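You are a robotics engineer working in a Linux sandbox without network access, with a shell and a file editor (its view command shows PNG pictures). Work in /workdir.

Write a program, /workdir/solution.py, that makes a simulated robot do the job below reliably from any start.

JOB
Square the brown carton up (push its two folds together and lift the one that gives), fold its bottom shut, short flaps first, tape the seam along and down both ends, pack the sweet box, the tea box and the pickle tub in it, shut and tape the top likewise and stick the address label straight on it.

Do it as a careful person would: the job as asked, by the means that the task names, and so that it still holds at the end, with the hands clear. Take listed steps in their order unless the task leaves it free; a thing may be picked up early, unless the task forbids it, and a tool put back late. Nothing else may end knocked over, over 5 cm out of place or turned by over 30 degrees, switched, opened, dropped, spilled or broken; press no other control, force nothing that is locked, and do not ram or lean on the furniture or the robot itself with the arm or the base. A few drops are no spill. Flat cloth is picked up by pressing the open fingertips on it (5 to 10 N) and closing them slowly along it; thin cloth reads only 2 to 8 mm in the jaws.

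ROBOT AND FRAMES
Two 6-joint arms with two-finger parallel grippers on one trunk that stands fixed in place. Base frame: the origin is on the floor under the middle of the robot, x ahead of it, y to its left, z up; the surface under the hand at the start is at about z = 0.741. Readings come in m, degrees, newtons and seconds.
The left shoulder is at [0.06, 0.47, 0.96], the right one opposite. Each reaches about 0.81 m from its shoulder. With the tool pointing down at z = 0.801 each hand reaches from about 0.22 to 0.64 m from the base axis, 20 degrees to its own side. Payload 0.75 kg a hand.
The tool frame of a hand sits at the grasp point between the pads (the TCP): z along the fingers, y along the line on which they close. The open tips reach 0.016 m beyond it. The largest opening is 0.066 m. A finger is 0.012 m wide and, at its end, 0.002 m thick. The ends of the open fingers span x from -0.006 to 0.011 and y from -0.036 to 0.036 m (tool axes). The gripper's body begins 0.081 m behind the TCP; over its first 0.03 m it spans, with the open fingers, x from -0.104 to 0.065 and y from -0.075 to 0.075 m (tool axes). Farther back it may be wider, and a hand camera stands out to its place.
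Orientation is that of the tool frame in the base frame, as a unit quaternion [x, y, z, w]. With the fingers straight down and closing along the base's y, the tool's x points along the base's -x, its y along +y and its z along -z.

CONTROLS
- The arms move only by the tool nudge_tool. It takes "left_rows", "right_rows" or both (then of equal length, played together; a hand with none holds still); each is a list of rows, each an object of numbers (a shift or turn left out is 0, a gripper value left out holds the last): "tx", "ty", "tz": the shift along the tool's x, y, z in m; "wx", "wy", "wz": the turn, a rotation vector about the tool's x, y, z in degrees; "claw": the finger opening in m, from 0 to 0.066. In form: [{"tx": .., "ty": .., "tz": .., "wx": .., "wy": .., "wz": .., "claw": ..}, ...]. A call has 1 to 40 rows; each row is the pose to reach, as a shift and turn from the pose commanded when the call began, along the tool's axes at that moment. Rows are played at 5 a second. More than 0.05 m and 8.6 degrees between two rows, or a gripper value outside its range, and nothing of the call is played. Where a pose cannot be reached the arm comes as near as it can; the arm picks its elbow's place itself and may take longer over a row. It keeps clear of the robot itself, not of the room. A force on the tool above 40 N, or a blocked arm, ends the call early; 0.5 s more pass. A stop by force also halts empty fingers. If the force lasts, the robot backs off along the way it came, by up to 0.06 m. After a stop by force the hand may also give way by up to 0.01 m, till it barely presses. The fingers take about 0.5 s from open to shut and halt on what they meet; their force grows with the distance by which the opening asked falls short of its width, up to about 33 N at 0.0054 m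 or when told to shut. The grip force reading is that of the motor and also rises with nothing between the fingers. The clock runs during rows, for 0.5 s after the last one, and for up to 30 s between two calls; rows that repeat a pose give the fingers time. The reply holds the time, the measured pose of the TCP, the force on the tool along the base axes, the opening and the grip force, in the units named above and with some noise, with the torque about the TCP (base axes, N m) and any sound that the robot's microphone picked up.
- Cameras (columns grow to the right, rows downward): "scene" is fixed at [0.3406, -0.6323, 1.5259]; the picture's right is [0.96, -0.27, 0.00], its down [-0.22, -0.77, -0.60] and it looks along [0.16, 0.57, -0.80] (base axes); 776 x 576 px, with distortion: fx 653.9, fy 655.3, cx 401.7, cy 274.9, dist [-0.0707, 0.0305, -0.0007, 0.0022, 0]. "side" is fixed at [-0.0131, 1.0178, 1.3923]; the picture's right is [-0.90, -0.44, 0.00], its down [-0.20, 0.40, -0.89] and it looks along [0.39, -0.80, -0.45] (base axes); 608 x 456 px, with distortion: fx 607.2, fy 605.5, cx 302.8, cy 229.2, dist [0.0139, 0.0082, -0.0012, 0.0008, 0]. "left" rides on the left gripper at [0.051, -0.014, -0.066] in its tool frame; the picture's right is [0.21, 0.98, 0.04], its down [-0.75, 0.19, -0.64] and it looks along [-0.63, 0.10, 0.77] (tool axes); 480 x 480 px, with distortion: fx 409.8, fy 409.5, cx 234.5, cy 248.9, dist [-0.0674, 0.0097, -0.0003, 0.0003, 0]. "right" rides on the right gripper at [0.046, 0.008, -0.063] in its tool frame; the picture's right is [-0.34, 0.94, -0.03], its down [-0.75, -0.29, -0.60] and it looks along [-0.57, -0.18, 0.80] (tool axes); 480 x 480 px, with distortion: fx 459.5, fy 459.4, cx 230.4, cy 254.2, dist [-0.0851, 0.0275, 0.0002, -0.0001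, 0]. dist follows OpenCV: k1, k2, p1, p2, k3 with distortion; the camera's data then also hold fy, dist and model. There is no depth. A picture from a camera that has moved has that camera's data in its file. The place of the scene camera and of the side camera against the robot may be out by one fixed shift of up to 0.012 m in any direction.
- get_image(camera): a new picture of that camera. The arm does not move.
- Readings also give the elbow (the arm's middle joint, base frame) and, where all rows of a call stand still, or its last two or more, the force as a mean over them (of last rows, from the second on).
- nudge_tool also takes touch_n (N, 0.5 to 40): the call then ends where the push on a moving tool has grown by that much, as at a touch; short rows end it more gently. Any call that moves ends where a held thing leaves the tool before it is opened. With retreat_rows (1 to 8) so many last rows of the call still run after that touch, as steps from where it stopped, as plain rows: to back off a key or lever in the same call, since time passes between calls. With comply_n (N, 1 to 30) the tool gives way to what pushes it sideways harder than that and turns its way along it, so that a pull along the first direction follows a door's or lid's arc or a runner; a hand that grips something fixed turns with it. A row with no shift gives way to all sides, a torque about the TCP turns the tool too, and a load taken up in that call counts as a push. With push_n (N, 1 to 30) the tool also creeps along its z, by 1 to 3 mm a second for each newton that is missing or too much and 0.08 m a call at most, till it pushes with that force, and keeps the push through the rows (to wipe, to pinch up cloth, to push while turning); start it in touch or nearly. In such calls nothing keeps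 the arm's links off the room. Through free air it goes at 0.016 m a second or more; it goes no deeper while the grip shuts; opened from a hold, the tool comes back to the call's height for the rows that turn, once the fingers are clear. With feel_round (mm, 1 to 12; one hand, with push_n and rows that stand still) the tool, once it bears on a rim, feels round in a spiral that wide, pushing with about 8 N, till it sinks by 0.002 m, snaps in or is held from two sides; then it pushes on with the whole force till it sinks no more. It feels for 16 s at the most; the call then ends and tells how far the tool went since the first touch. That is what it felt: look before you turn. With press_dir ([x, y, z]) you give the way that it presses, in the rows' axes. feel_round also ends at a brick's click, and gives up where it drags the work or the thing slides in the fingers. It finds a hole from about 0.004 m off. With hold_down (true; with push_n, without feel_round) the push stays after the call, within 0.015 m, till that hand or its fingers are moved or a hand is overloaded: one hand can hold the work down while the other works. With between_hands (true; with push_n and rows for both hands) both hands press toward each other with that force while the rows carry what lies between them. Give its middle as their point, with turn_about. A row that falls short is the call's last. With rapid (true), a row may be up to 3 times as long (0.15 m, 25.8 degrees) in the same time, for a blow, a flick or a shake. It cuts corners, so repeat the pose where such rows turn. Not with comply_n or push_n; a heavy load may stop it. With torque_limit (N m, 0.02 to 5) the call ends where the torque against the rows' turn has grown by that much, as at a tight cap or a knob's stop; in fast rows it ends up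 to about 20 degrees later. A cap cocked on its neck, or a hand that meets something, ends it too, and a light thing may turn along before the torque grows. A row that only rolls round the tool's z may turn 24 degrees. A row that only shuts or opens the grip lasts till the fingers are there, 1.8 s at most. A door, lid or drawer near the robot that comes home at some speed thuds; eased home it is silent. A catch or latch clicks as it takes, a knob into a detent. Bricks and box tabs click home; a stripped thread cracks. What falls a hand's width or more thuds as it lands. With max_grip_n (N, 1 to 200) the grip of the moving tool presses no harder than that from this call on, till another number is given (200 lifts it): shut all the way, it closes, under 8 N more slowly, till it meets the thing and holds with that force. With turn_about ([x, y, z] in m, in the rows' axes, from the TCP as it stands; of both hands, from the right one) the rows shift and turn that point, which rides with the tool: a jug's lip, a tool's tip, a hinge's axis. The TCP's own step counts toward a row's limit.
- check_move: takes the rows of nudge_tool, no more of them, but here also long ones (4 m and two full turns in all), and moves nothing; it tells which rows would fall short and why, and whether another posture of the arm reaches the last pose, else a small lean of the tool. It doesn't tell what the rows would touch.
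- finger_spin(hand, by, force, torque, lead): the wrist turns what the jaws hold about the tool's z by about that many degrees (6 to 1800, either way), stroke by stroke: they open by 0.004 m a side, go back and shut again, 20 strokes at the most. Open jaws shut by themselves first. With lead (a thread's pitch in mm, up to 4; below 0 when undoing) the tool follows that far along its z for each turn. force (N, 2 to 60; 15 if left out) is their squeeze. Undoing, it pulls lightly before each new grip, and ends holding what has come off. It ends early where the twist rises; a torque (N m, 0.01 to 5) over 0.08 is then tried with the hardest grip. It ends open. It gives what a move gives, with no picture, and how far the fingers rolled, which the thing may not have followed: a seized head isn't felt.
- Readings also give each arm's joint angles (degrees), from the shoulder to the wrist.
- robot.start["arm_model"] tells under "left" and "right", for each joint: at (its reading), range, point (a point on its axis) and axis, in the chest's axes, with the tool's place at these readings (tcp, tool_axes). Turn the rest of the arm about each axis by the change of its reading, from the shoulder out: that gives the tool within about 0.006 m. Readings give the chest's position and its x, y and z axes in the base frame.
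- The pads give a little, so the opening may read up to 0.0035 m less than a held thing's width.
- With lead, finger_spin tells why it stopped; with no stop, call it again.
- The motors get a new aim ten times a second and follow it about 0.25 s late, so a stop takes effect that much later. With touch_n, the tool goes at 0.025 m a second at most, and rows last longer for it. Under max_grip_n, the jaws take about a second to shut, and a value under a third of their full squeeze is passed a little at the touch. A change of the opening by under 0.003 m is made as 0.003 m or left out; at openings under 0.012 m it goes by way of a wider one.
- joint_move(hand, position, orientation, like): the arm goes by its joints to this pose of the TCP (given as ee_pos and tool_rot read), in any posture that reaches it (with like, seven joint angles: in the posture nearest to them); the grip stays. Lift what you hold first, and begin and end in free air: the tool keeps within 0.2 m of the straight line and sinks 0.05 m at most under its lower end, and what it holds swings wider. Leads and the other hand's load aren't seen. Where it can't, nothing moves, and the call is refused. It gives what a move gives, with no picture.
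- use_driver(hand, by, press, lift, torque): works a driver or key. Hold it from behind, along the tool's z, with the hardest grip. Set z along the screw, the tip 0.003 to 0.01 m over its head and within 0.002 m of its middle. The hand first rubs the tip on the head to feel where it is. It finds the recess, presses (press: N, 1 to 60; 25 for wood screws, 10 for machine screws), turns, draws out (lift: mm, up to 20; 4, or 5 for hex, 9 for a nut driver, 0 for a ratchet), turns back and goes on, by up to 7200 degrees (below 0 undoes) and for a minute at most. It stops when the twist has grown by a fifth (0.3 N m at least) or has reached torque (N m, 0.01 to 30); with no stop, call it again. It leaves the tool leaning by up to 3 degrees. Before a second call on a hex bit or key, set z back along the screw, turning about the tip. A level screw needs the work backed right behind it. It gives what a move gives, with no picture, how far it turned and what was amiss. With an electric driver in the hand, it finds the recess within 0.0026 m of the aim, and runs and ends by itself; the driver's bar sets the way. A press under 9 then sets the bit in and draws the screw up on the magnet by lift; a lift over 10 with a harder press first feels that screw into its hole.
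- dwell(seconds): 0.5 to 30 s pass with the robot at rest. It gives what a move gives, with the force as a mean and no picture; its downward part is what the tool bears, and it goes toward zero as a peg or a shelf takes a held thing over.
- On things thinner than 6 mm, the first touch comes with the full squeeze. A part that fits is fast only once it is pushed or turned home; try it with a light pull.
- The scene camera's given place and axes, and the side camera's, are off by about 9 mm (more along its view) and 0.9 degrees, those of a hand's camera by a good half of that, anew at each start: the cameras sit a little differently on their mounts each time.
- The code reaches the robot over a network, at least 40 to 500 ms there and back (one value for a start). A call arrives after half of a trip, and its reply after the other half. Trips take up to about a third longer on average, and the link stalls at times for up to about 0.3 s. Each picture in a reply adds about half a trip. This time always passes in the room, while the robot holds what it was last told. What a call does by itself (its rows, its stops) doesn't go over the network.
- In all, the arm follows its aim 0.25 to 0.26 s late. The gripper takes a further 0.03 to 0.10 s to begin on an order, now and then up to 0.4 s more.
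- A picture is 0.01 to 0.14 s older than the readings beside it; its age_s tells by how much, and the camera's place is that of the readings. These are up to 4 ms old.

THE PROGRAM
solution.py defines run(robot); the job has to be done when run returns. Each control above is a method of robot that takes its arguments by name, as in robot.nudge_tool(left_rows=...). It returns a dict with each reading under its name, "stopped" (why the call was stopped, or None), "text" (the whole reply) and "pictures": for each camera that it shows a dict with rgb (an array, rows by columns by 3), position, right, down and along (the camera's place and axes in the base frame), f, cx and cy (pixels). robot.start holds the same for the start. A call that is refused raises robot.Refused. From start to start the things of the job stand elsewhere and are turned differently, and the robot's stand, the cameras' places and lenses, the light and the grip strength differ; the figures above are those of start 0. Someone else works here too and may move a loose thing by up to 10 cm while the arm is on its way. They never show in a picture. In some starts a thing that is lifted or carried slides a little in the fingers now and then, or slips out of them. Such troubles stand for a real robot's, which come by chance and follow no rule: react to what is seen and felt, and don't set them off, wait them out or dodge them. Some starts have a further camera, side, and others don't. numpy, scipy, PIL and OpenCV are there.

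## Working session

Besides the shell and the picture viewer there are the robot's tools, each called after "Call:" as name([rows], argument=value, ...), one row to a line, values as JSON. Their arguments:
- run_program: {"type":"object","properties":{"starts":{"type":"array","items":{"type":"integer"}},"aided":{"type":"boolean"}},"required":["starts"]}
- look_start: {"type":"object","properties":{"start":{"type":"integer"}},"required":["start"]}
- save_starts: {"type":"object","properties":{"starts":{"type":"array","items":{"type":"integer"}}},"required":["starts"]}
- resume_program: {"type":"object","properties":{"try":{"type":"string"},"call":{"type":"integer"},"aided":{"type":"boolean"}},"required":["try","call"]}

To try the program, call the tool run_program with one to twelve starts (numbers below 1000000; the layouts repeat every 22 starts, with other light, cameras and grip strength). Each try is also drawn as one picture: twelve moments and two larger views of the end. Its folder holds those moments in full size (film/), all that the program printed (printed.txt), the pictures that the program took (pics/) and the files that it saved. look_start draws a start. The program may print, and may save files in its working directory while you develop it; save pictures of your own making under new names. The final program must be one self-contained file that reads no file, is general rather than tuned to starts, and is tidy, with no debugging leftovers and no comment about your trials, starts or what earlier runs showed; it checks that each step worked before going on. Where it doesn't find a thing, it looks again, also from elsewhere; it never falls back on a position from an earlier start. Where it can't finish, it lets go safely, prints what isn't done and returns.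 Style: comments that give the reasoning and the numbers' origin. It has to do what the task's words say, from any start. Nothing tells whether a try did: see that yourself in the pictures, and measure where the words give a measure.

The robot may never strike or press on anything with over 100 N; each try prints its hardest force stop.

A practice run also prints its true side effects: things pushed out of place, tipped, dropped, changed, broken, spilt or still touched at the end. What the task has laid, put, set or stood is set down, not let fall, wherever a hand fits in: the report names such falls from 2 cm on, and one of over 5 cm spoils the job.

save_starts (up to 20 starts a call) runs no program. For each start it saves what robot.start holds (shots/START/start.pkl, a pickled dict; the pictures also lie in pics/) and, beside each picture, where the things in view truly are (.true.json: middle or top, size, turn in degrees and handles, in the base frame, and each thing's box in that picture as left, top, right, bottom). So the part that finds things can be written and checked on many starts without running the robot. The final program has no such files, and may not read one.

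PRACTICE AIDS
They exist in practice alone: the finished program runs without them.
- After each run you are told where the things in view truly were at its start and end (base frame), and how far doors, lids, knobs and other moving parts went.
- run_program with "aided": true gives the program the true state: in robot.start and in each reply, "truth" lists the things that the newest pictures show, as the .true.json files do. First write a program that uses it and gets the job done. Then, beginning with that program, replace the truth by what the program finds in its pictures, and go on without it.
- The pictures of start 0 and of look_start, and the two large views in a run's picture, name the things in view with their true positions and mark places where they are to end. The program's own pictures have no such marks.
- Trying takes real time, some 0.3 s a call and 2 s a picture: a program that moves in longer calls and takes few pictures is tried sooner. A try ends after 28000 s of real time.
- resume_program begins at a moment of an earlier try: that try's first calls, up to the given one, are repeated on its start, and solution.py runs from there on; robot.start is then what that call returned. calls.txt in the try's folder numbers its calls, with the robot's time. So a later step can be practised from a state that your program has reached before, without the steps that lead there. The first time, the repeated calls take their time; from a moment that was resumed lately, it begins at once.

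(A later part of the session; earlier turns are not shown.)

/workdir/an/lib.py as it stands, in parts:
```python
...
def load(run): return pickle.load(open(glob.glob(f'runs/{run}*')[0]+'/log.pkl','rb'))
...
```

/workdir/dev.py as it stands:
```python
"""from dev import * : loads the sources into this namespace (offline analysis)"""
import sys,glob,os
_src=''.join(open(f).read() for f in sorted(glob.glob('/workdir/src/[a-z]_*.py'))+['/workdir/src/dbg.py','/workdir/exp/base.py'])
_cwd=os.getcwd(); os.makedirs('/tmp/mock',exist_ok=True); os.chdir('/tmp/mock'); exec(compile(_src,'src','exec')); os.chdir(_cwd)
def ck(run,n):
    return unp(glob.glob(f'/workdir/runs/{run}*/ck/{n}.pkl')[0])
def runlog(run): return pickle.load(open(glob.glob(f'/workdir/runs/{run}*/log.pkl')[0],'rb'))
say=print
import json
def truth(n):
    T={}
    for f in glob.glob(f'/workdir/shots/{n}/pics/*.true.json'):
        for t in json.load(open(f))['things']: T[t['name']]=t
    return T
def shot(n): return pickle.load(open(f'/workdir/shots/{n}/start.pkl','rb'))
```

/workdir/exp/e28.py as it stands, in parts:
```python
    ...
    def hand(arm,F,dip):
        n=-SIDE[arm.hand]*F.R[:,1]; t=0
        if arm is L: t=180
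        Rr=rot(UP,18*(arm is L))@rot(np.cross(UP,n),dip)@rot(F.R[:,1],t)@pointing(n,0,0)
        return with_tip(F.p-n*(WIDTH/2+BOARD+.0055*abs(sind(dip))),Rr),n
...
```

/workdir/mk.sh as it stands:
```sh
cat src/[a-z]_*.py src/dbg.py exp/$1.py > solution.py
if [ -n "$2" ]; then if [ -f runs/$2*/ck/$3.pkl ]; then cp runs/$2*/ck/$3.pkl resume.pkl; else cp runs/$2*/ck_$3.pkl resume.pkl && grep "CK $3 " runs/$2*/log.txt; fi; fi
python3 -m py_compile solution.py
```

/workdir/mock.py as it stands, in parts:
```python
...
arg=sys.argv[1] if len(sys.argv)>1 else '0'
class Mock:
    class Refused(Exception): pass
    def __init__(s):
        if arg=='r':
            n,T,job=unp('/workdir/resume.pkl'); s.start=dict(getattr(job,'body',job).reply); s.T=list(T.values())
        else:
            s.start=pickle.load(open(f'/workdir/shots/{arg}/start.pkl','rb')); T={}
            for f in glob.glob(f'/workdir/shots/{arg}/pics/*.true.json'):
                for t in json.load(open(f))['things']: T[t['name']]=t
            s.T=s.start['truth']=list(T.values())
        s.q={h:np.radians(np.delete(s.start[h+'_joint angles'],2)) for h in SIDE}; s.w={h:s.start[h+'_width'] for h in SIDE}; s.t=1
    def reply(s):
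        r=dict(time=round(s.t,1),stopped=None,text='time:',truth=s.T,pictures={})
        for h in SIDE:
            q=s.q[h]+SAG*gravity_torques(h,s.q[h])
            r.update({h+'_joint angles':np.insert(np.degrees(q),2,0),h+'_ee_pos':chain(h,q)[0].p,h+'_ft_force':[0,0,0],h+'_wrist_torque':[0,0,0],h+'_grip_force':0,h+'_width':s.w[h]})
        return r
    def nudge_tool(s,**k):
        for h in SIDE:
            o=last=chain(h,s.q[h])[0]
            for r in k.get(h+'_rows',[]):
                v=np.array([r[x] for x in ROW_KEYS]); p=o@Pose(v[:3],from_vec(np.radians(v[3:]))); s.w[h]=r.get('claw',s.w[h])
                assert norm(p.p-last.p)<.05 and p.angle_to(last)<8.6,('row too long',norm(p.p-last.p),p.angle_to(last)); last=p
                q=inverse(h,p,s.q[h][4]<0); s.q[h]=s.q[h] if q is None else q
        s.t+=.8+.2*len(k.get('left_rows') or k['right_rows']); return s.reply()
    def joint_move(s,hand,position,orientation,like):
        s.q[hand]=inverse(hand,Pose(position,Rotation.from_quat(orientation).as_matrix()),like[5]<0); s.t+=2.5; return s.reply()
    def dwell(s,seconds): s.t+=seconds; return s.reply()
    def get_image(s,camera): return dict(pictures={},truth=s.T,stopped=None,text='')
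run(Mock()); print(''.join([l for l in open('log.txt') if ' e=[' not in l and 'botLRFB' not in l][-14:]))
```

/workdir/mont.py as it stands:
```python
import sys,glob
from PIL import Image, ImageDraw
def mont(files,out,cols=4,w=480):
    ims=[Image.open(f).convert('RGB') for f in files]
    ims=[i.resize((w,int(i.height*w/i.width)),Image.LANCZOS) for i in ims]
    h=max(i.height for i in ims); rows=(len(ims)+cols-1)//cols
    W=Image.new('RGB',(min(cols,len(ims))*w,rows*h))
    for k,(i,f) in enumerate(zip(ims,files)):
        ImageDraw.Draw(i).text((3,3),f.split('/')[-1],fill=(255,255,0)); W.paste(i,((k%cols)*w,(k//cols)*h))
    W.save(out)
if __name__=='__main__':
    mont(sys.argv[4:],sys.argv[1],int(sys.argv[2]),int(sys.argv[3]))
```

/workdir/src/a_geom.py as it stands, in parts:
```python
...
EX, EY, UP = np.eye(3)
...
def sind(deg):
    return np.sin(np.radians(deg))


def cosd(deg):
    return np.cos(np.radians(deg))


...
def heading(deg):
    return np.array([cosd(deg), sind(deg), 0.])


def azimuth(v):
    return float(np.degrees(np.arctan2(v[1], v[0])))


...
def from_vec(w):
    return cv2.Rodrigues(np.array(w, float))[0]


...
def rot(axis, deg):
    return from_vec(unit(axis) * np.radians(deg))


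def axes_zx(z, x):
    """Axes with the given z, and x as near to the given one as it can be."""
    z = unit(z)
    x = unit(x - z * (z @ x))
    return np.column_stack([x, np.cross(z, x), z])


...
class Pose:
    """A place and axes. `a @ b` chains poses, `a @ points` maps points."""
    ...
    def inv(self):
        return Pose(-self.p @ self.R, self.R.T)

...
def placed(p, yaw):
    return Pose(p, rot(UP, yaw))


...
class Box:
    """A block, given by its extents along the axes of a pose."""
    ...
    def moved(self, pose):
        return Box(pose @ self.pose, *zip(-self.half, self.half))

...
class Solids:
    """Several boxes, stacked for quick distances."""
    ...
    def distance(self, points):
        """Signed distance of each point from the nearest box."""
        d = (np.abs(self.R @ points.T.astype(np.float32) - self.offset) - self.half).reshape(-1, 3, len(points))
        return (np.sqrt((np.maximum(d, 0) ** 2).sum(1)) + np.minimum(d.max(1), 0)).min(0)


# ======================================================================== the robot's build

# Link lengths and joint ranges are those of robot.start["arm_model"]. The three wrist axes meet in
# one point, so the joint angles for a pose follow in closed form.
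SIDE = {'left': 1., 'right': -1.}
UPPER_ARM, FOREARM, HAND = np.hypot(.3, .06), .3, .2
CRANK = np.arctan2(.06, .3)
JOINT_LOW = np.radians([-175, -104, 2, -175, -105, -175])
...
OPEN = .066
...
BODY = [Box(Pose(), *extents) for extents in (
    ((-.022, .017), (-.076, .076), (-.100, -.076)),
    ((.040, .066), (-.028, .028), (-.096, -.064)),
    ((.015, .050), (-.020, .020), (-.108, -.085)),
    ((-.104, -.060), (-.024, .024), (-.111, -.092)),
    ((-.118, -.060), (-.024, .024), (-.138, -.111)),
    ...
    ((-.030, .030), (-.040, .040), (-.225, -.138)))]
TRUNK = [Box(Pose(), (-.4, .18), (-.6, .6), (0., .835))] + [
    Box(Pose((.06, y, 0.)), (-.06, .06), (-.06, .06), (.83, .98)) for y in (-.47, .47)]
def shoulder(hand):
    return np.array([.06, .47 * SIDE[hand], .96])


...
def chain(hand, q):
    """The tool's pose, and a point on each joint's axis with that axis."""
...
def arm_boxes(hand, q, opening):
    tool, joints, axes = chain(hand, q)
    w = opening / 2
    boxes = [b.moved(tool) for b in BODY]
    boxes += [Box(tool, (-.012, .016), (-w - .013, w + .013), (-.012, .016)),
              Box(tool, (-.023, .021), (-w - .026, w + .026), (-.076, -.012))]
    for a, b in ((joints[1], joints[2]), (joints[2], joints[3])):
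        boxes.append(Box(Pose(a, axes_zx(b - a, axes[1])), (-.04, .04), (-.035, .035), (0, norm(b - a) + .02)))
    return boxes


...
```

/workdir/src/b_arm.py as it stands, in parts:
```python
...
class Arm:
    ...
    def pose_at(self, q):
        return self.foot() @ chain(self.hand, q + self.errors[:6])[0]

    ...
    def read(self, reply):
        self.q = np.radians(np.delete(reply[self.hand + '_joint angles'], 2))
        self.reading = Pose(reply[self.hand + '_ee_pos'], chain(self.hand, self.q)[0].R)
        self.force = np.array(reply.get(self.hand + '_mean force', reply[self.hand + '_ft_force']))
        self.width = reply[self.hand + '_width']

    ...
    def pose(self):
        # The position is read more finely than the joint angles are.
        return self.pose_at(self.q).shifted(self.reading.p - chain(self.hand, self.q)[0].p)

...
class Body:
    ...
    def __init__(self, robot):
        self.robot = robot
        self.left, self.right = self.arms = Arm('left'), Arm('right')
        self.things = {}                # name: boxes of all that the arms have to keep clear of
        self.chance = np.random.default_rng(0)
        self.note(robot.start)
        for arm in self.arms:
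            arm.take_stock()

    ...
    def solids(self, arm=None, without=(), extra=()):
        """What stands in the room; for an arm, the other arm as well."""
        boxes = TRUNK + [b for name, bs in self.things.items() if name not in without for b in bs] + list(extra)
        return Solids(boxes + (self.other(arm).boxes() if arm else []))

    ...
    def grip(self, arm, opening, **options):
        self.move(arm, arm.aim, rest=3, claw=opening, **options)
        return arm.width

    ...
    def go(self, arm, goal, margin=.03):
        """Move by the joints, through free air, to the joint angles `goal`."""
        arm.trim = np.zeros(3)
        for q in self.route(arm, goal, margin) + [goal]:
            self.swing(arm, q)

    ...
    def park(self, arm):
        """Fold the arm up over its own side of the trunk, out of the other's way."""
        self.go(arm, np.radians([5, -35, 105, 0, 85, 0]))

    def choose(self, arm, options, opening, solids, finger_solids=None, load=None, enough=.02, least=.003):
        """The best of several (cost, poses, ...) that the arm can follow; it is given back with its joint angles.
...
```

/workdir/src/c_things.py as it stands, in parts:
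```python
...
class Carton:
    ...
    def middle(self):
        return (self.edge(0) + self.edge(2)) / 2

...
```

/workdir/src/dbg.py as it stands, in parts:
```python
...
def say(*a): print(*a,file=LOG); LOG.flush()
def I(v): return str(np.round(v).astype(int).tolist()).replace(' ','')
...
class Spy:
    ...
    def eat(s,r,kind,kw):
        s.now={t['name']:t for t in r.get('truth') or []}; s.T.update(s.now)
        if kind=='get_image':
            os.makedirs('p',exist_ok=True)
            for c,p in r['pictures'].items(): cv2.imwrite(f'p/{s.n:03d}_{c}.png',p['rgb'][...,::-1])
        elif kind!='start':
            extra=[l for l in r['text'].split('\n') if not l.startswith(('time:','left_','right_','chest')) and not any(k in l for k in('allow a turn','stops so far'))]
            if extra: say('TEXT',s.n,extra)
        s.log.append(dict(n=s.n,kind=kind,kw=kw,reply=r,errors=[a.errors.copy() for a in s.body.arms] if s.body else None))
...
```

```bash
cd /workdir && python3 - <<'EOF'
import re
s=open('src/a_geom.py').read()
s=s.replace('''    w = opening / 2
    boxes = [b.moved(tool) for b in BODY]
    boxes += [Box(tool, (-.012, .016), (-w - .013, w + .013), (-.012, .016)),
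              Box(tool, (-.023, .021), (-w - .026, w + .026), (-.076, -.012))]
''','''    boxes = [b.moved(tool) for b in BODY]
    boxes += [Box(tool, x, (s * opening / 2, s * (opening / 2 + thick)), z) for s in (-1, 1) for x, thick, z in FINGER]
''')
s=s.replace('''TRUNK = [''','''# A finger as three steps: x range, thickness, z range.
FINGER = (((-.008, .014), .010, (-.003, .016)), ((-.015, .018), .018, (-.021, -.003)), ((-.023, .021), .026, (-.076, -.021)))
TRUNK = [''')
s=s.replace('''        return (np.sqrt((np.maximum(d, 0) ** 2).sum(1)) + np.minimum(d.max(1), 0)).min(0)
''','''        return (np.sqrt((np.maximum(d, 0) ** 2).sum(1)) + np.minimum(d.max(1), 0)).min(0)

    def hide(self, eye, points, grown=0.):
        """Whether a box, grown by so much, lies between the eye and each point."""
        start, half = self.R @ eye[:, None] - self.offset, self.half + grown
        way = self.R @ (points - eye).T + 1e-12
        a, b = ((s * half - start) / way for s in (-1, 1))
        enter, leave = np.minimum(a, b).reshape(-1, 3, len(points)).max(1), np.maximum(a, b).reshape(-1, 3, len(points)).min(1)
        return ((enter < leave) & (enter > 0) & (enter < 1)).any(0)
''')
open('src/a_geom.py','w').write(s)
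EOF
cat > src/d_sight.py <<'EOF'


# ======================================================================== seeing

def told_pose(picture):
    return Pose(picture['position'], axes_zx(picture['along'], np.array(picture['right'])))


class View:
    """A picture, with the camera that took it. The camera's true pose follows the calibration as that improves."""

    def __init__(self, picture, body, arm=None):
        self.rgb, self.body, self.arm = picture['rgb'], body, arm
        self.told, self.q = told_pose(picture), arm and arm.q
        self.focal = np.array([picture['f'], picture.get('fy', picture['f'])])
        self.centre, self.dist = np.array([picture['cx'], picture['cy']]), picture.get('dist', np.zeros(5))
        self.size = np.array(self.rgb.shape[1::-1])
        # Of its own arm, a hand's camera sees the fingers and what they carry.
        self.robot = Solids(TRUNK + [b for a in body.arms for b in a.boxes()[len(BODY) * (a is arm):]])
        self.place()

    def place(self):
        errors = self.arm.errors[12:] if self.arm else self.body.scene_errors
        self.pose = self.told @ Pose(errors[:3], from_vec(errors[3:]))
        if self.arm:
            self.pose = self.arm.pose_at(self.q) @ chain(self.arm.hand, self.q)[0].inv() @ self.pose

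    def pixels(self, points):
        """Where the points appear. Those far outside the picture are put just outside it."""
        local = (points - self.pose.p) @ self.pose.R
        x, y = (np.clip(local[..., k] / np.maximum(local[..., 2], 1e-4), -1, 1) for k in (0, 1))
        k1, k2, p1, p2, _ = self.dist
        r = x * x + y * y
        scale = 1 + r * (k1 + r * k2) + 2 * (p1 * y + p2 * x)
        return np.stack([x * scale + p2 * r, y * scale + p1 * r], -1) * self.focal + self.centre

    def ground(self, pixels, height):
        """The points at that height which appear at the pixels."""
        flat = cv2.undistortPoints(((pixels - self.centre) / self.focal).reshape(-1, 1, 2), np.eye(3), np.array(self.dist))
        rays = np.column_stack([flat[:, 0], np.ones(len(flat))]) @ self.pose.R.T
        return self.pose.p + rays * ((height - self.pose.p[2]) / np.minimum(rays[:, 2:], -.05))

    def sees(self, points, boxes=(), margin=.003):
        """Whether each point lies in the picture, hidden neither by the robot nor by the boxes."""
        at = self.pixels(points)
        seen = ((at > 4) & (at < self.size - 5)).all(1) & ~self.robot.hide(self.pose.p, points, margin)
        return seen & ~Solids(boxes).hide(self.pose.p, points, -.0003) if len(boxes) else seen


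class Sight:
    """Takes pictures."""

    def __init__(self, body):
        self.body = body
        self.mounts = {arm: arm.reading.inv() @ told_pose(body.reply['pictures'][arm.hand]) for arm in body.arms}

    def picture(self, arm=None):
        name = arm.hand if arm else 'scene'
        return View(self.body.robot.get_image(camera=name)['pictures'][name], self.body, arm)

    def look(self, arm, target, distance, swerve=0., dip=60., roll=None):
        """A picture of `target` by the hand's camera, as nearly as the arm can from the given side.

        swerve: how far the view's heading departs from that of the arm; roll: 180 has the camera under the hand.
        """
        body, side, options = self.body, SIDE[arm.hand], []
        rolls = [(abs(d) * 5e-5, roll + d) for d in (0, -20, 20)] if roll is not None else [(0, r) for r in range(45, 360, 45)]
        for turn, lower, (cost, r) in itertools.product((0, -15, 15, -30, 30), (0, 8, 16, 24, 32, -8), rolls):
            along = heading(azimuth(target - shoulder(arm.hand)) + side * (swerve + turn))
            along = along * cosd(dip - lower) - UP * sind(dip - lower)
            # The fingers fill the picture's lower corners, so the target is put above its middle.
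            R = axes_zx(along, np.cross(along, UP)) @ rot(UP, side * r) @ rot(EX, -6)
            options.append((cost + abs(turn) * 1e-4 + abs(lower) * 1.5e-4, [Pose(target - along * distance, R) @ self.mounts[arm].inv()]))
        if arm.width < OPEN - .004 and not arm.holding:
            body.grip(arm, OPEN)
        body.go(arm, body.choose(arm, options, arm.width, body.solids(arm), least=.015)[0][0])
        return self.picture(arm)
EOF
python3 - <<'EOF'
s=open('/workdir/src/b_arm.py').read()
s=s.replace('''        self.chance = np.random''','''        self.scene_errors = np.zeros(6)     # shift and tilt of the scene camera
        self.chance = np.random''')
open('/workdir/src/b_arm.py','w').write(s)
s=open('/workdir/mock.py').read()
s=s.replace("def get_image(s,camera): return dict(pictures={},","def get_image(s,camera): return dict(pictures={camera:PIC.get(camera)},")
s=s.replace("class Mock:","PIC=pickle.load(open('/workdir/shots/0/start.pkl','rb'))['pictures']\nclass Mock:")
open('/workdir/mock.py','w').write(s)
s=open('/workdir/src/dbg.py').read()
s=s.replace("            for c,p in r['pictures'].items(): cv2.imwrite(f'p/{s.n:03d}_{c}.png',p['rgb'][...,::-1])","            for c,p in r['pictures'].items():\n                if 'mock' not in os.getcwd(): cv2.imwrite(f'p/{s.n:03d}_{c}.png',p['rgb'][...,::-1])")
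open('/workdir/src/dbg.py','w').write(s)
EOF
cat > exp/e33.py <<'EOF'
def main(b):
    L,R=b.arms; S=Sight(b); t=SPY.T['brown carton']; tgt=placed(t['centre'],t['yaw'])@[.075,0,0]; tgt[2]=.745
    b.things={'all':[Box(Pose(),(.15,1.2),(-1,1),(.6,.84)),Box(Pose(),(tgt[0]+.17,1.2),(-1,.1),(.6,1.02))]}
    plan=[(-25,60,40),(30,42,100),(0,80,160),(-45,38,200),(30,50,260),(-30,60,330)]
    for p in((.42,.3),): S.look(L,np.r_[p,.76],.5,0,75)
    for v in plan[::1 if R.q[5]>0 else -1]: S.look(R,tgt,.38,*v); say(I(np.degrees(R.q)))
    S.look(R,tgt+[0,-.33,0],.5,0,75); S.picture()
    S.look(L,np.r_[tgt[0]+.03,tgt[1]+.3,.76],.5,0,70)
    for v in plan[::1 if L.q[5]>0 else -1]: S.look(L,tgt,.38,*v); say(I(np.degrees(L.q)))
    b.park(L); b.park(R); S.picture(); say(SPY.n,b.reply['time'])
EOF
sh mk.sh e33; python3 mock.py 0; for i in $(seq 1 21); do echo $i $(python3 mock.py $i | tail -2); done; df -h /workdir | tail -1
```

```text
[-1,1,117,60,72,26]
[30,-28,152,64,26,3]
[33,22,67,8,104,-4]
[-1,-2,121,29,48,-134]
[75,12,104,-41,88,-10]
[4,-14,137,80,38,74]
[36,47,47,58,73,62]
[65,24,87,12,32,65]
[53,42,45,9,85,-1]
[38,46,48,13,66,-94]
[77,45,49,-48,82,-41]
[43,27,84,-112,-27,-75]
34 43.5
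real 0

1 real 0
2 real 0
3 real 0
4 real 0
5 real 0
6 real 0
7 real 0
8 real 0
9 real 0
10 real 0
11 real 0
12 real 0
13 real 0
14 real 0
15 real 0
16 real 0
17 real 0
18 real 0
19 real 0
20 real 0
21 real 0
/dev/vda        252G  2.4G   79G   3% /
```

Call:
run_program(starts=[2,3,7,8,10,13,16,23], aided=true)

```text
start 2: the program ran to its end; ended at 41 s after 34 calls; force stops 0; side effects: none; picture: runs/050_start2/film.png
truly, at the start (base frame, m): brown carton middle [0.401, -0.193, 0.748], turned -75.0 degrees; sweet box middle [0.331, -0.009, 0.765], turned 146.0 degrees; brown carton inside top [0.358, -0.204, 0.824], turned -75.0 degrees; tea box middle [0.418, 0.049, 0.767], turned -93.0 degrees; pickle tub middle [0.377, 0.201, 0.766], turned 176.0 degrees; address label middle [0.532, 0.028, 0.821], turned -98.0 degrees; label feeder middle [0.558, 0.024, 0.783], turned -98.0 degrees; brown carton left bottom flap middle [0.311, -0.185, 0.754], turned to 0.0 degrees (shut 90.0, open 0.0); brown carton front bottom flap middle [0.315, -0.215, 0.748], turned to 0.0 degrees (shut 90.0, open 0.0); brown carton left wall middle [0.394, -0.163, 0.754], turned to 2.0 degrees (shut 90.0, open 0.0); brown carton back bottom flap middle [0.353, -0.36, 0.757], turned to 0.0 degrees (shut 90.0, open 0.0); brown carton back wall middle [0.439, -0.338, 0.757], turned to 178.0 degrees (shut 90.0, open 0.0); brown carton left top flap middle [0.476, -0.142, 0.754], turned to 0.0 degrees (shut 90.0, open 0.0); brown carton right bottom flap middle [0.365, -0.388, 0.75], turned to -0.0 degrees (shut 90.0, open 0.0); brown carton front top flap middle [0.487, -0.17, 0.748], turned to 0.0 degrees (shut 90.0, open 0.0); brown carton right wall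 middle [0.447, -0.367, 0.75], turned to 2.0 degrees (shut 90.0, open 0.0)
truly, at the end (base frame, m): brown carton middle [0.401, -0.193, 0.748], turned -75.0 degrees; sweet box middle [0.331, -0.009, 0.765], turned 146.0 degrees; brown carton inside top [0.358, -0.204, 0.824], turned -75.0 degrees; tea box middle [0.418, 0.049, 0.767], turned -93.0 degrees; pickle tub middle [0.377, 0.201, 0.766], turned 176.0 degrees; address label middle [0.532, 0.028, 0.821], turned -98.0 degrees; brown carton back bottom flap middle [0.353, -0.36, 0.757], turned to 0.0 degrees (shut 90.0, open 0.0); brown carton right bottom flap middle [0.365, -0.388, 0.75], turned to -0.0 degrees (shut 90.0, open 0.0); roti cloth middle [0.431, 0.422, 0.765], its own corners [[0.431, 0.465, 0.747], [0.464, 0.404, 0.747], [0.376, 0.346, 0.749], [0.386, 0.463, 0.777]], 17% lying open; brown carton back wall middle [0.439, -0.338, 0.757], turned to 178.0 degrees (shut 90.0, open 0.0); brown carton right wall middle [0.447, -0.367, 0.75], turned to 2.0 degrees (shut 90.0, open 0.0)
truly, parts that move: brown carton left bottom flap turns from 90 (shut) to 0 (open) degrees: 0 at the start, 0 to 0 on the way, 0 at the end; brown carton front bottom flap turns from 90 (shut) to 0 (open) degrees: 0 at the start, 0 to 0 on the way, 0 at the end; brown carton left wall turns from 90 (shut) to 0 (open) degrees: 2 at the start, 2 to 2 on the way, 2 at the end; brown carton back bottom flap turns from 90 (shut) to 0 (open) degrees: 0 at the start, 0 to 0 on the way, 0 at the end; brown carton back wall turns from 90 (shut) to 0 (open) degrees: 178 at the start, 178 to 178 on the way, 178 at the end; brown carton left top flap turns from 90 (shut) to 0 (open) degrees: 0 at the start, 0 to 0 on the way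, 0 at the end; brown carton right bottom flap turns from 90 (shut) to 0 (open) degrees: -0 at the start, -0 to -0 on the way, -0 at the end; brown carton front top flap turns from 90 (shut) to 0 (open) degrees: 0 at the start, 0 to 0 on the way, 0 at the end

start 3: the program ran to its end; ended at 48 s after 35 calls; force stops 0; side effects: none; picture: runs/050_start3/film.png
truly, at the start (base frame, m): brown carton middle [0.405, -0.103, 0.749], turned -92.0 degrees; sweet box middle [0.532, 0.273, 0.765], turned 119.0 degrees; brown carton inside top [0.36, -0.101, 0.825], turned -92.0 degrees; tea box middle [0.41, 0.282, 0.767], turned 162.0 degrees; pickle tub middle [0.332, 0.08, 0.769], turned -4.0 degrees; address label middle [0.646, 0.107, 0.822], turned -111.0 degrees; brown carton left wall middle [0.406, -0.072, 0.755], turned to 2.0 degrees (shut 90.0, open 0.0); brown carton back wall middle [0.399, -0.252, 0.758], turned to 178.0 degrees (shut 90.0, open 0.0); brown carton front bottom flap middle [0.316, -0.099, 0.749], turned to 0.0 degrees (shut 90.0, open 0.0); brown carton left bottom flap middle [0.321, -0.069, 0.755], turned to 0.0 degrees (shut 90.0, open 0.0); brown carton left top flap middle [0.491, -0.076, 0.755], turned to 0.0 degrees (shut 90.0, open 0.0); brown carton front top flap middle [0.493, -0.106, 0.749], turned to 0.0 degrees (shut 90.0, open 0.0); brown carton back bottom flap middle [0.31, -0.249, 0.758], turned to 0.0 degrees (shut 90.0, open 0.0); brown carton right wall middle [0.397, -0.283, 0.751], turned to 2.0 degrees (shut 90.0, open 0.0); brown carton back top flap middle [0.487, -0.256, 0.758], turned to 0.0 degrees (shut 90.0, open 0.0); brown carton right bottom flap middle [0.313, -0.279, 0.751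], turned to -0.0 degrees (shut 90.0, open 0.0)
truly, at the end (base frame, m): brown carton middle [0.405, -0.103, 0.749], turned -92.0 degrees; sweet box middle [0.532, 0.273, 0.765], turned 119.0 degrees; brown carton inside top [0.36, -0.101, 0.825], turned -92.0 degrees; tea box middle [0.41, 0.282, 0.767], turned 162.0 degrees; pickle tub middle [0.332, 0.08, 0.769], turned -4.0 degrees; address label middle [0.646, 0.107, 0.822], turned -111.0 degrees; red tape gun middle [0.422, -0.436, 0.776], turned 18.0 degrees; brown carton right bottom flap middle [0.313, -0.279, 0.751], turned to -0.0 degrees (shut 90.0, open 0.0)
truly, parts that move: brown carton left wall turns from 90 (shut) to 0 (open) degrees: 2 at the start, 2 to 2 on the way, 2 at the end; brown carton back wall turns from 90 (shut) to 0 (open) degrees: 178 at the start, 178 to 178 on the way, 178 at the end; brown carton front bottom flap turns from 90 (shut) to 0 (open) degrees: 0 at the start, 0 to 0 on the way, 0 at the end; brown carton left bottom flap turns from 90 (shut) to 0 (open) degrees: 0 at the start, 0 to 0 on the way, 0 at the end; brown carton left top flap turns from 90 (shut) to 0 (open) degrees: 0 at the start, 0 to 0 on the way, 0 at the end; brown carton front top flap turns from 90 (shut) to 0 (open) degrees: 0 at the start, 0 to 0 on the way, 0 at the end; brown carton back bottom flap turns from 90 (shut) to 0 (open) degrees: 0 at the start, 0 to 0 on the way, 0 at the end; brown carton right wall turns from 90 (shut) to 0 (open) degrees: 2 at the start, 2 to 2 on the way, 2 at the end

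start 7: the program ran to its end; ended at 33 s after 25 calls; force stops 0; side effects: none; picture: runs/050_start7/film.png
truly, at the start (base frame, m): brown carton middle [0.36, -0.242, 0.747], turned -69.0 degrees; sweet box middle [0.501, -0.094, 0.763], turned 16.0 degrees; brown carton inside top [0.318, -0.257, 0.823], turned -69.0 degrees; tea box middle [0.351, 0.102, 0.765], turned -169.0 degrees; pickle tub middle [0.323, 0.021, 0.767], turned -96.0 degrees; address label middle [0.506, 0.092, 0.82], turned -59.0 degrees; brown carton back wall middle [0.414, -0.382, 0.756], turned to 178.0 degrees (shut 90.0, open 0.0); brown carton back top flap middle [0.497, -0.35, 0.756], turned to 0.0 degrees (shut 90.0, open 0.0); label feeder middle [0.529, 0.106, 0.782], turned -59.0 degrees; brown carton right wall middle [0.424, -0.41, 0.749], turned to 2.0 degrees (shut 90.0, open 0.0); brown carton left top flap middle [0.429, -0.183, 0.753], turned to 0.0 degrees (shut 90.0, open 0.0); brown carton right top flap middle [0.504, -0.379, 0.749], turned to -0.0 degrees (shut 90.0, open 0.0); brown carton left wall middle [0.349, -0.213, 0.753], turned to 2.0 degrees (shut 90.0, open 0.0); brown carton back bottom flap middle [0.331, -0.413, 0.756], turned to 0.0 degrees (shut 90.0, open 0.0); brown carton right bottom flap middle [0.345, -0.44, 0.749], turned to -0.0 degrees (shut 90.0, open 0.0); brown carton front top flap middle [0.443, -0.21, 0.747], turned to 0.0 degrees (shut 90.0, open 0.0)
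truly, at the end (base frame, m): brown carton middle [0.36, -0.242, 0.747], turned -69.0 degrees; sweet box middle [0.501, -0.094, 0.763], turned 16.0 degrees; brown carton inside top [0.318, -0.257, 0.823], turned -69.0 degrees; tea box middle [0.351, 0.102, 0.765], turned -169.0 degrees; pickle tub middle [0.323, 0.021, 0.767], turned -96.0 degrees; address label middle [0.506, 0.092, 0.82], turned -59.0 degrees; brown carton left bottom flap middle [0.27, -0.244, 0.753], turned to 0.0 degrees (shut 90.0, open 0.0); brown carton front bottom flap middle [0.277, -0.273, 0.747], turned to 0.0 degrees (shut 90.0, open 0.0); brown carton left wall middle [0.349, -0.213, 0.753], turned to 2.0 degrees (shut 90.0, open 0.0); brown carton left top flap middle [0.429, -0.183, 0.753], turned to 0.0 degrees (shut 90.0, open 0.0); brown carton front top flap middle [0.443, -0.21, 0.747], turned to 0.0 degrees (shut 90.0, open 0.0); brown carton back bottom flap middle [0.331, -0.413, 0.756], turned to 0.0 degrees (shut 90.0, open 0.0); brown carton back wall middle [0.414, -0.382, 0.756], turned to 178.0 degrees (shut 90.0, open 0.0); brown carton right bottom flap middle [0.345, -0.44, 0.749], turned to -0.0 degrees (shut 90.0, open 0.0); brown carton right wall middle [0.424, -0.41, 0.749], turned to 2.0 degrees (shut 90.0, open 0.0); brown carton back top flap middle [0.497, -0.35, 0.756], turned to 0.0 degrees (shut 90.0, open 0.0)
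truly, parts that move: brown carton back wall turns from 90 (shut) to 0 (open) degrees: 178 at the start, 178 to 178 on the way, 178 at the end; brown carton back top flap turns from 90 (shut) to 0 (open) degrees: 0 at the start, 0 to 0 on the way, 0 at the end; brown carton right wall turns from 90 (shut) to 0 (open) degrees: 2 at the start, 2 to 2 on the way, 2 at the end; brown carton left top flap turns from 90 (shut) to 0 (open) degrees: 0 at the start, 0 to 0 on the way, 0 at the end; brown carton right top flap turns from 90 (shut) to 0 (open) degrees: -0 at the start, -0 to -0 on the way, -0 at the end; brown carton left wall turns from 90 (shut) to 0 (open) degrees: 2 at the start, 2 to 2 on the way, 2 at the end; brown carton back bottom flap turns from 90 (shut) to 0 (open) degrees: 0 at the start, 0 to 0 on the way, 0 at the end; brown carton right bottom flap turns from 90 (shut) to 0 (open) degrees: -0 at the start, -0 to -0 on the way, -0 at the end

start 8: the program ran to its end; ended at 38 s after 24 calls; force stops 0; side effects: none; picture: runs/050_start8/film.png
truly, at the start (base frame, m): brown carton middle [0.351, -0.248, 0.743], turned -106.0 degrees; sweet box middle [0.34, 0.116, 0.759], turned 96.0 degrees; brown carton inside top [0.308, -0.235, 0.82], turned -106.0 degrees; tea box middle [0.413, 0.008, 0.761], turned 146.0 degrees; pickle tub middle [0.288, -0.042, 0.764], turned -104.0 degrees; address label middle [0.539, -0.07, 0.817], turned -96.0 degrees; brown carton back top flap middle [0.395, -0.416, 0.752], turned to 0.0 degrees (shut 90.0, open 0.0); leaflet middle [0.577, -0.415, 0.874], turned -99.0 degrees; brown carton back wall middle [0.31, -0.392, 0.752], turned to 178.0 degrees (shut 90.0, open 0.0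); brown carton front top flap middle [0.436, -0.272, 0.743], turned to 0.0 degrees (shut 90.0, open 0.0); brown carton back bottom flap middle [0.224, -0.367, 0.752], turned to 0.0 degrees (shut 90.0, open 0.0); brown carton left top flap middle [0.441, -0.242, 0.75], turned to 0.0 degrees (shut 90.0, open 0.0); brown carton left wall middle [0.359, -0.219, 0.75], turned to 2.0 degrees (shut 90.0, open 0.0); brown carton front bottom flap middle [0.266, -0.223, 0.743], turned to 0.0 degrees (shut 90.0, open 0.0); brown carton left bottom flap middle [0.278, -0.195, 0.75], turned to 0.0 degrees (shut 90.0, open 0.0); red tape gun middle [0.296, -0.709, 0.77], turned -58.0 degrees
truly, at the end (base frame, m): brown carton middle [0.351, -0.248, 0.743], turned -106.0 degrees; sweet box middle [0.34, 0.116, 0.759], turned 96.0 degrees; brown carton inside top [0.308, -0.235, 0.82], turned -106.0 degrees; tea box middle [0.413, 0.008, 0.761], turned 146.0 degrees; pickle tub middle [0.288, -0.042, 0.764], turned -104.0 degrees; address label middle [0.539, -0.07, 0.817], turned -96.0 degrees; brown carton left bottom flap middle [0.278, -0.195, 0.75], turned to 0.0 degrees (shut 90.0, open 0.0); brown carton front bottom flap middle [0.266, -0.223, 0.743], turned to 0.0 degrees (shut 90.0, open 0.0); brown carton back bottom flap middle [0.224, -0.367, 0.752], turned to 0.0 degrees (shut 90.0, open 0.0); brown carton left wall middle [0.359, -0.219, 0.75], turned to 2.0 degrees (shut 90.0, open 0.0); brown carton back wall middle [0.31, -0.392, 0.752], turned to 178.0 degrees (shut 90.0, open 0.0); brown carton right wall middle [0.301, -0.421, 0.746], turned to 2.0 degrees (shut 90.0, open 0.0); brown carton left top flap middle [0.441, -0.242, 0.75], turned to 0.0 degrees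 (shut 90.0, open 0.0); brown carton front top flap middle [0.436, -0.272, 0.743], turned to 0.0 degrees (shut 90.0, open 0.0); brown carton back top flap middle [0.395, -0.416, 0.752], turned to 0.0 degrees (shut 90.0, open 0.0); red tape gun middle [0.296, -0.709, 0.77], turned -58.0 degrees
truly, parts that move: brown carton back top flap turns from 90 (shut) to 0 (open) degrees: 0 at the start, 0 to 0 on the way, 0 at the end; brown carton back wall turns from 90 (shut) to 0 (open) degrees: 178 at the start, 178 to 178 on the way, 178 at the end; brown carton front top flap turns from 90 (shut) to 0 (open) degrees: 0 at the start, 0 to 0 on the way, 0 at the end; brown carton back bottom flap turns from 90 (shut) to 0 (open) degrees: 0 at the start, 0 to 0 on the way, 0 at the end; brown carton left top flap turns from 90 (shut) to 0 (open) degrees: 0 at the start, 0 to 0 on the way, 0 at the end; brown carton left wall turns from 90 (shut) to 0 (open) degrees: 2 at the start, 2 to 2 on the way, 2 at the end; brown carton front bottom flap turns from 90 (shut) to 0 (open) degrees: 0 at the start, 0 to 0 on the way, 0 at the end; brown carton left bottom flap turns from 90 (shut) to 0 (open) degrees: 0 at the start, 0 to 0 on the way, 0 at the end

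start 10: the program ran to its end; ended at 46 s after 34 calls; force stops 0; side effects: none; picture: runs/050_start10/film.png
truly, at the start (base frame, m): brown carton middle [0.44, -0.124, 0.75], turned -70.0 degrees; sweet box middle [0.347, 0.195, 0.767], turned 82.0 degrees; brown carton inside top [0.398, -0.139, 0.826], turned -70.0 degrees; tea box middle [0.506, 0.201, 0.769], turned -98.0 degrees; pickle tub middle [0.495, 0.109, 0.769], turned -91.0 degrees; address label middle [0.652, 0.166, 0.823], turned -78.0 degrees; brown carton left bottom flap middle [0.35, -0.125, 0.756], turned to 0.0 degrees (shut 90.0, open 0.0); brown carton front bottom flap middle [0.356, -0.154, 0.75], turned to 0.0 degrees (shut 90.0, open 0.0); brown carton left wall middle [0.43, -0.096, 0.756], turned to 2.0 degrees (shut 90.0, open 0.0); brown carton back bottom flap middle [0.407, -0.295, 0.759], turned to 0.0 degrees (shut 90.0, open 0.0); roti cloth middle [0.454, 0.511, 0.767], its own corners [[0.451, 0.555, 0.749], [0.489, 0.497, 0.749], [0.406, 0.432, 0.751], [0.406, 0.549, 0.779]], 17% lying open; brown carton left top flap middle [0.51, -0.067, 0.756], turned to 0.0 degrees (shut 90.0, open 0.0); brown carton back wall middle [0.491, -0.265, 0.759], turned to 178.0 degrees (shut 90.0, open 0.0); brown carton front top flap middle [0.524, -0.094, 0.75], turned to 0.0 degrees (shut 90.0, open 0.0); brown carton right bottom flap middle [0.421, -0.322, 0.752], turned to -0.0 degrees (shut 90.0, open 0.0); brown carton right wall middle [0.501, -0.293, 0.752], turned to 2.0 degrees (shut 90.0, open 0.0)
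truly, at the end (base frame, m): brown carton middle [0.44, -0.124, 0.75], turned -70.0 degrees; sweet box middle [0.347, 0.195, 0.767], turned 82.0 degrees; brown carton inside top [0.398, -0.139, 0.826], turned -70.0 degrees; tea box middle [0.506, 0.201, 0.769], turned -98.0 degrees; pickle tub middle [0.495, 0.109, 0.769], turned -91.0 degrees; address label middle [0.652, 0.166, 0.823], turned -78.0 degrees; roti cloth middle [0.454, 0.511, 0.767], its own corners [[0.451, 0.555, 0.749], [0.489, 0.497, 0.749], [0.406, 0.432, 0.751], [0.406, 0.549, 0.779]], 17% lying open; brown carton back bottom flap middle [0.407, -0.295, 0.759], turned to 0.0 degrees (shut 90.0, open 0.0); brown carton right bottom flap middle [0.421, -0.322, 0.752], turned to -0.0 degrees (shut 90.0, open 0.0)
truly, parts that move: brown carton left bottom flap turns from 90 (shut) to 0 (open) degrees: 0 at the start, 0 to 0 on the way, 0 at the end; brown carton front bottom flap turns from 90 (shut) to 0 (open) degrees: 0 at the start, 0 to 0 on the way, 0 at the end; brown carton left wall turns from 90 (shut) to 0 (open) degrees: 2 at the start, 2 to 2 on the way, 2 at the end; brown carton back bottom flap turns from 90 (shut) to 0 (open) degrees: 0 at the start, 0 to 0 on the way, 0 at the end; brown carton left top flap turns from 90 (shut) to 0 (open) degrees: 0 at the start, 0 to 0 on the way, 0 at the end; brown carton back wall turns from 90 (shut) to 0 (open) degrees: 178 at the start, 178 to 178 on the way, 178 at the end; brown carton front top flap turns from 90 (shut) to 0 (open) degrees: 0 at the start, 0 to 0 on the way, 0 at the end; brown carton right bottom flap turns from 90 (shut) to 0 (open) degrees: -0 at the start, -0 to -0 on the way, -0 at the end

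start 13: the program ran to its end; ended at 46 s after 34 calls; force stops 0; side effects: none; picture: runs/050_start13/film.png
truly, at the start (base frame, m): brown carton middle [0.505, -0.108, 0.742], turned -94.0 degrees; sweet box middle [0.43, 0.238, 0.759], turned 173.0 degrees; brown carton inside top [0.461, -0.105, 0.819], turned -94.0 degrees; tea box middle [0.557, 0.237, 0.761], turned 132.0 degrees; pickle tub middle [0.412, 0.088, 0.762], turned -8.0 degrees; address label middle [0.638, 0.138, 0.816], turned -94.0 degrees; brown carton left bottom flap middle [0.423, -0.072, 0.749], turned to 0.0 degrees (shut 90.0, open 0.0); brown carton front bottom flap middle [0.416, -0.102, 0.742], turned to 0.0 degrees (shut 90.0, open 0.0); brown carton back bottom flap middle [0.406, -0.251, 0.751], turned to 0.0 degrees (shut 90.0, open 0.0); brown carton left wall middle [0.507, -0.078, 0.749], turned to 2.0 degrees (shut 90.0, open 0.0); brown carton right bottom flap middle [0.407, -0.282, 0.745], turned to -0.0 degrees (shut 90.0, open 0.0); brown carton back wall middle [0.494, -0.258, 0.751], turned to 178.0 degrees (shut 90.0, open 0.0); brown carton right wall middle [0.492, -0.288, 0.745], turned to 2.0 degrees (shut 90.0, open 0.0); brown carton left top flap middle [0.592, -0.084, 0.749], turned to 0.0 degrees (shut 90.0, open 0.0); brown carton front top flap middle [0.594, -0.115, 0.742], turned to 0.0 degrees (shut 90.0, open 0.0); brown carton back top flap middle [0.583, -0.264, 0.751], turned to 0.0 degrees (shut 90.0, open 0.0)
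truly, at the end (base frame, m): brown carton middle [0.505, -0.108, 0.742], turned -94.0 degrees; sweet box middle [0.43, 0.238, 0.759], turned 173.0 degrees; brown carton inside top [0.461, -0.105, 0.819], turned -94.0 degrees; tea box middle [0.557, 0.237, 0.761], turned 132.0 degrees; pickle tub middle [0.412, 0.088, 0.762], turned -8.0 degrees; address label middle [0.638, 0.138, 0.816], turned -94.0 degrees
truly, parts that move: brown carton left bottom flap turns from 90 (shut) to 0 (open) degrees: 0 at the start, 0 to 0 on the way, 0 at the end; brown carton front bottom flap turns from 90 (shut) to 0 (open) degrees: 0 at the start, 0 to 0 on the way, 0 at the end; brown carton back bottom flap turns from 90 (shut) to 0 (open) degrees: 0 at the start, 0 to 0 on the way, 0 at the end; brown carton left wall turns from 90 (shut) to 0 (open) degrees: 2 at the start, 2 to 2 on the way, 2 at the end; brown carton right bottom flap turns from 90 (shut) to 0 (open) degrees: -0 at the start, -0 to -0 on the way, -0 at the end; brown carton back wall turns from 90 (shut) to 0 (open) degrees: 178 at the start, 178 to 178 on the way, 178 at the end; brown carton right wall turns from 90 (shut) to 0 (open) degrees: 2 at the start, 2 to 2 on the way, 2 at the end; brown carton left top flap turns from 90 (shut) to 0 (open) degrees: 0 at the start, 0 to 0 on the way, 0 at the end

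start 16: the program ran to its end; ended at 49 s after 34 calls; force stops 0; side effects: none; picture: runs/050_start16/film.png
truly, at the start (base frame, m): brown carton middle [0.504, -0.144, 0.734], turned -103.0 degrees; sweet box middle [0.345, 0.173, 0.75], turned -94.0 degrees; brown carton inside top [0.461, -0.134, 0.811], turned -103.0 degrees; tea box middle [0.336, 0.026, 0.752], turned -63.0 degrees; pickle tub middle [0.407, 0.035, 0.752], turned 170.0 degrees; address label middle [0.514, 0.153, 0.808], turned -80.0 degrees; label feeder middle [0.539, 0.158, 0.77], turned -80.0 degrees; brown carton left bottom flap middle [0.428, -0.095, 0.741], turned to 0.0 degrees (shut 90.0, open 0.0); brown carton front bottom flap middle [0.418, -0.124, 0.734], turned to 0.0 degrees (shut 90.0, open 0.0); brown carton back bottom flap middle [0.384, -0.27, 0.743], turned to 0.0 degrees (shut 90.0, open 0.0); brown carton left wall middle [0.511, -0.114, 0.741], turned to 2.0 degrees (shut 90.0, open 0.0); brown carton right bottom flap middle [0.381, -0.3, 0.737], turned to -0.0 degrees (shut 90.0, open 0.0); brown carton back wall middle [0.471, -0.29, 0.743], turned to 178.0 degrees (shut 90.0, open 0.0); brown carton right wall middle [0.464, -0.319, 0.737], turned to 2.0 degrees (shut 90.0, open 0.0); brown carton left top flap middle [0.594, -0.133, 0.741], turned to 0.0 degrees (shut 90.0, open 0.0); brown carton front top flap middle [0.591, -0.164, 0.734], turned to 0.0 degrees (shut 90.0, open 0.0)
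truly, at the end (base frame, m): brown carton middle [0.504, -0.144, 0.734], turned -103.0 degrees; sweet box middle [0.345, 0.173, 0.75], turned -94.0 degrees; brown carton inside top [0.461, -0.134, 0.811], turned -103.0 degrees; tea box middle [0.336, 0.026, 0.752], turned -63.0 degrees; pickle tub middle [0.407, 0.035, 0.752], turned 170.0 degrees; address label middle [0.514, 0.153, 0.808], turned -80.0 degrees; roti cloth middle [0.373, 0.451, 0.751], its own corners [[0.369, 0.494, 0.733], [0.408, 0.437, 0.733], [0.328, 0.37, 0.735], [0.324, 0.487, 0.763]], 17% lying open
truly, parts that move: brown carton left bottom flap turns from 90 (shut) to 0 (open) degrees: 0 at the start, 0 to 0 on the way, 0 at the end; brown carton front bottom flap turns from 90 (shut) to 0 (open) degrees: 0 at the start, 0 to 0 on the way, 0 at the end; brown carton back bottom flap turns from 90 (shut) to 0 (open) degrees: 0 at the start, 0 to 0 on the way, 0 at the end; brown carton left wall turns from 90 (shut) to 0 (open) degrees: 2 at the start, 2 to 2 on the way, 2 at the end; brown carton right bottom flap turns from 90 (shut) to 0 (open) degrees: -0 at the start, -0 to -0 on the way, -0 at the end; brown carton back wall turns from 90 (shut) to 0 (open) degrees: 178 at the start, 178 to 178 on the way, 178 at the end; brown carton right wall turns from 90 (shut) to 0 (open) degrees: 2 at the start, 2 to 2 on the way, 2 at the end; brown carton left top flap turns from 90 (shut) to 0 (open) degrees: 0 at the start, 0 to 0 on the way, 0 at the end

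start 23: the program ran to its end; ended at 41 s after 34 calls; force stops 0; side effects: none; picture: runs/050_start23/film.png
truly, at the start (base frame, m): brown carton middle [0.397, -0.095, 0.746], turned -72.0 degrees; sweet box middle [0.304, 0.261, 0.762], turned -81.0 degrees; brown carton inside top [0.354, -0.108, 0.823], turned -72.0 degrees; tea box middle [0.324, 0.076, 0.764], turned 108.0 degrees; pickle tub middle [0.422, 0.242, 0.765], turned -98.0 degrees; address label middle [0.512, 0.143, 0.82], turned -92.0 degrees; brown carton left bottom flap middle [0.307, -0.092, 0.753], turned to 0.0 degrees (shut 90.0, open 0.0); brown carton left wall middle [0.388, -0.066, 0.753], turned to 2.0 degrees (shut 90.0, open 0.0); brown carton front bottom flap middle [0.312, -0.122, 0.746], turned to 0.0 degrees (shut 90.0, open 0.0); brown carton left top flap middle [0.469, -0.04, 0.753], turned to 0.0 degrees (shut 90.0, open 0.0); brown carton front top flap middle [0.482, -0.068, 0.746], turned to 0.0 degrees (shut 90.0, open 0.0); brown carton back bottom flap middle [0.357, -0.265, 0.756], turned to 0.0 degrees (shut 90.0, open 0.0); brown carton back wall middle [0.442, -0.238, 0.756], turned to 178.0 degrees (shut 90.0, open 0.0); brown carton right bottom flap middle [0.37, -0.292, 0.749], turned to -0.0 degrees (shut 90.0, open 0.0); brown carton right wall middle [0.451, -0.267, 0.749], turned to 2.0 degrees (shut 90.0, open 0.0); brown carton back top flap middle [0.527, -0.211, 0.756], turned to 0.0 degrees (shut 90.0, open 0.0)
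truly, at the end (base frame, m): brown carton middle [0.397, -0.095, 0.746], turned -72.0 degrees; sweet box middle [0.304, 0.261, 0.762], turned -81.0 degrees; brown carton inside top [0.354, -0.108, 0.823], turned -72.0 degrees; tea box middle [0.324, 0.076, 0.764], turned 108.0 degrees; pickle tub middle [0.422, 0.242, 0.765], turned -98.0 degrees; address label middle [0.512, 0.143, 0.82], turned -92.0 degrees; roti cloth middle [0.35, 0.481, 0.763], its own corners [[0.352, 0.525, 0.745], [0.383, 0.463, 0.745], [0.294, 0.407, 0.747], [0.306, 0.524, 0.775]], 17% lying open; brown carton right bottom flap middle [0.37, -0.292, 0.749], turned to -0.0 degrees (shut 90.0, open 0.0); brown carton back bottom flap middle [0.357, -0.265, 0.756], turned to 0.0 degrees (shut 90.0, open 0.0)
truly, parts that move: brown carton left bottom flap turns from 90 (shut) to 0 (open) degrees: 0 at the start, 0 to 0 on the way, 0 at the end; brown carton left wall turns from 90 (shut) to 0 (open) degrees: 2 at the start, 2 to 2 on the way, 2 at the end; brown carton front bottom flap turns from 90 (shut) to 0 (open) degrees: 0 at the start, 0 to 0 on the way, 0 at the end; brown carton left top flap turns from 90 (shut) to 0 (open) degrees: 0 at the start, 0 to 0 on the way, 0 at the end; brown carton front top flap turns from 90 (shut) to 0 (open) degrees: 0 at the start, 0 to 0 on the way, 0 at the end; brown carton back bottom flap turns from 90 (shut) to 0 (open) degrees: 0 at the start, 0 to 0 on the way, 0 at the end; brown carton back wall turns from 90 (shut) to 0 (open) degrees: 178 at the start, 178 to 178 on the way, 178 at the end; brown carton right bottom flap turns from 90 (shut) to 0 (open) degrees: -0 at the start, -0 to -0 on the way, -0 at the end
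```

```bash
cd /workdir; for d in runs/050*; do echo $d $(grep -v '^\[' $d/log.txt | cut -c1-150); done; python3 mont.py v/a.png 6 300 runs/050_start7/p/*.png
```

```text
runs/050_start10 34 45.6 real 44
runs/050_start13 34 46.2 real 43
runs/050_start16 34 48.6 real 45
runs/050_start2 34 40.7 real 40
runs/050_start23 34 41.1 real 41
runs/050_start3 35 47.5 real 45
runs/050_start7 WHY left opt9 f1 reach 0/1 p=[327,-174,1003] q=None WHY left opt9 f0 reach 0/1 p=[327,-174,1003] q=None WHY left opt89 f1 reach 0/1 p=[388,-323,1043] q=None WHY left opt89 f0 reach 0/1 p=[388,-323,1043] q=None Traceback (most recent call last): File "solution.py", line 748, in run try: main(job) ~~~~^^^^^ File "solution.py", line 813, in main for v in plan[::1 if L.q[5]>0 else -1]: S.look(L,tgt,.38,*v); say(I(np.degrees(L.q))) ~~~~~~^^^^^^^^^^^^^^ File "solution.py", line 678, in look body.go(arm, body.choose(arm, options, arm.width, body.solids(arm), least=.015)[0][0]) ~~~~~~~~~~~^^^^^^^^^^^^^^^^^^^^^^^^^^^^^^^^^^^^^^^^^^^^^^^^^^^^^^^ File "solution.py", line 774, in choose_why try: return _choose(self,arm,options,opening,solids,finger_solids,load,**k) ~~~~~~~^^^^^^^^^^^^^^^^^^^^^^^^^^^^^^^^^^^^^^^^^^^^^^^^^^^^^^^^ File "solution.py", line 550, in choose raise Failed(f'the {arm.hand} arm finds no room for its move') <run_path>.Failed: the left arm finds no room for its move real 31
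runs/050_start8 WHY left opt9 f1 reach 0/1 p=[288,-176,998] q=None WHY left opt9 f0 reach 0/1 p=[288,-176,998] q=None WHY left opt89 f1 reach 0/1 p=[337,-325,1039] q=None WHY left opt89 f0 reach 0/1 p=[337,-325,1039] q=None Traceback (most recent call last): File "solution.py", line 748, in run try: main(job) ~~~~^^^^^ File "solution.py", line 813, in main for v in plan[::1 if L.q[5]>0 else -1]: S.look(L,tgt,.38,*v); say(I(np.degrees(L.q))) ~~~~~~^^^^^^^^^^^^^^ File "solution.py", line 678, in look body.go(arm, body.choose(arm, options, arm.width, body.solids(arm), least=.015)[0][0]) ~~~~~~~~~~~^^^^^^^^^^^^^^^^^^^^^^^^^^^^^^^^^^^^^^^^^^^^^^^^^^^^^^^ File "solution.py", line 774, in choose_why try: return _choose(self,arm,options,opening,solids,finger_solids,load,**k) ~~~~~~~^^^^^^^^^^^^^^^^^^^^^^^^^^^^^^^^^^^^^^^^^^^^^^^^^^^^^^^^ File "solution.py", line 550, in choose raise Failed(f'the {arm.hand} arm finds no room for its move') <run_path>.Failed: the left arm finds no room for its move real 35
```

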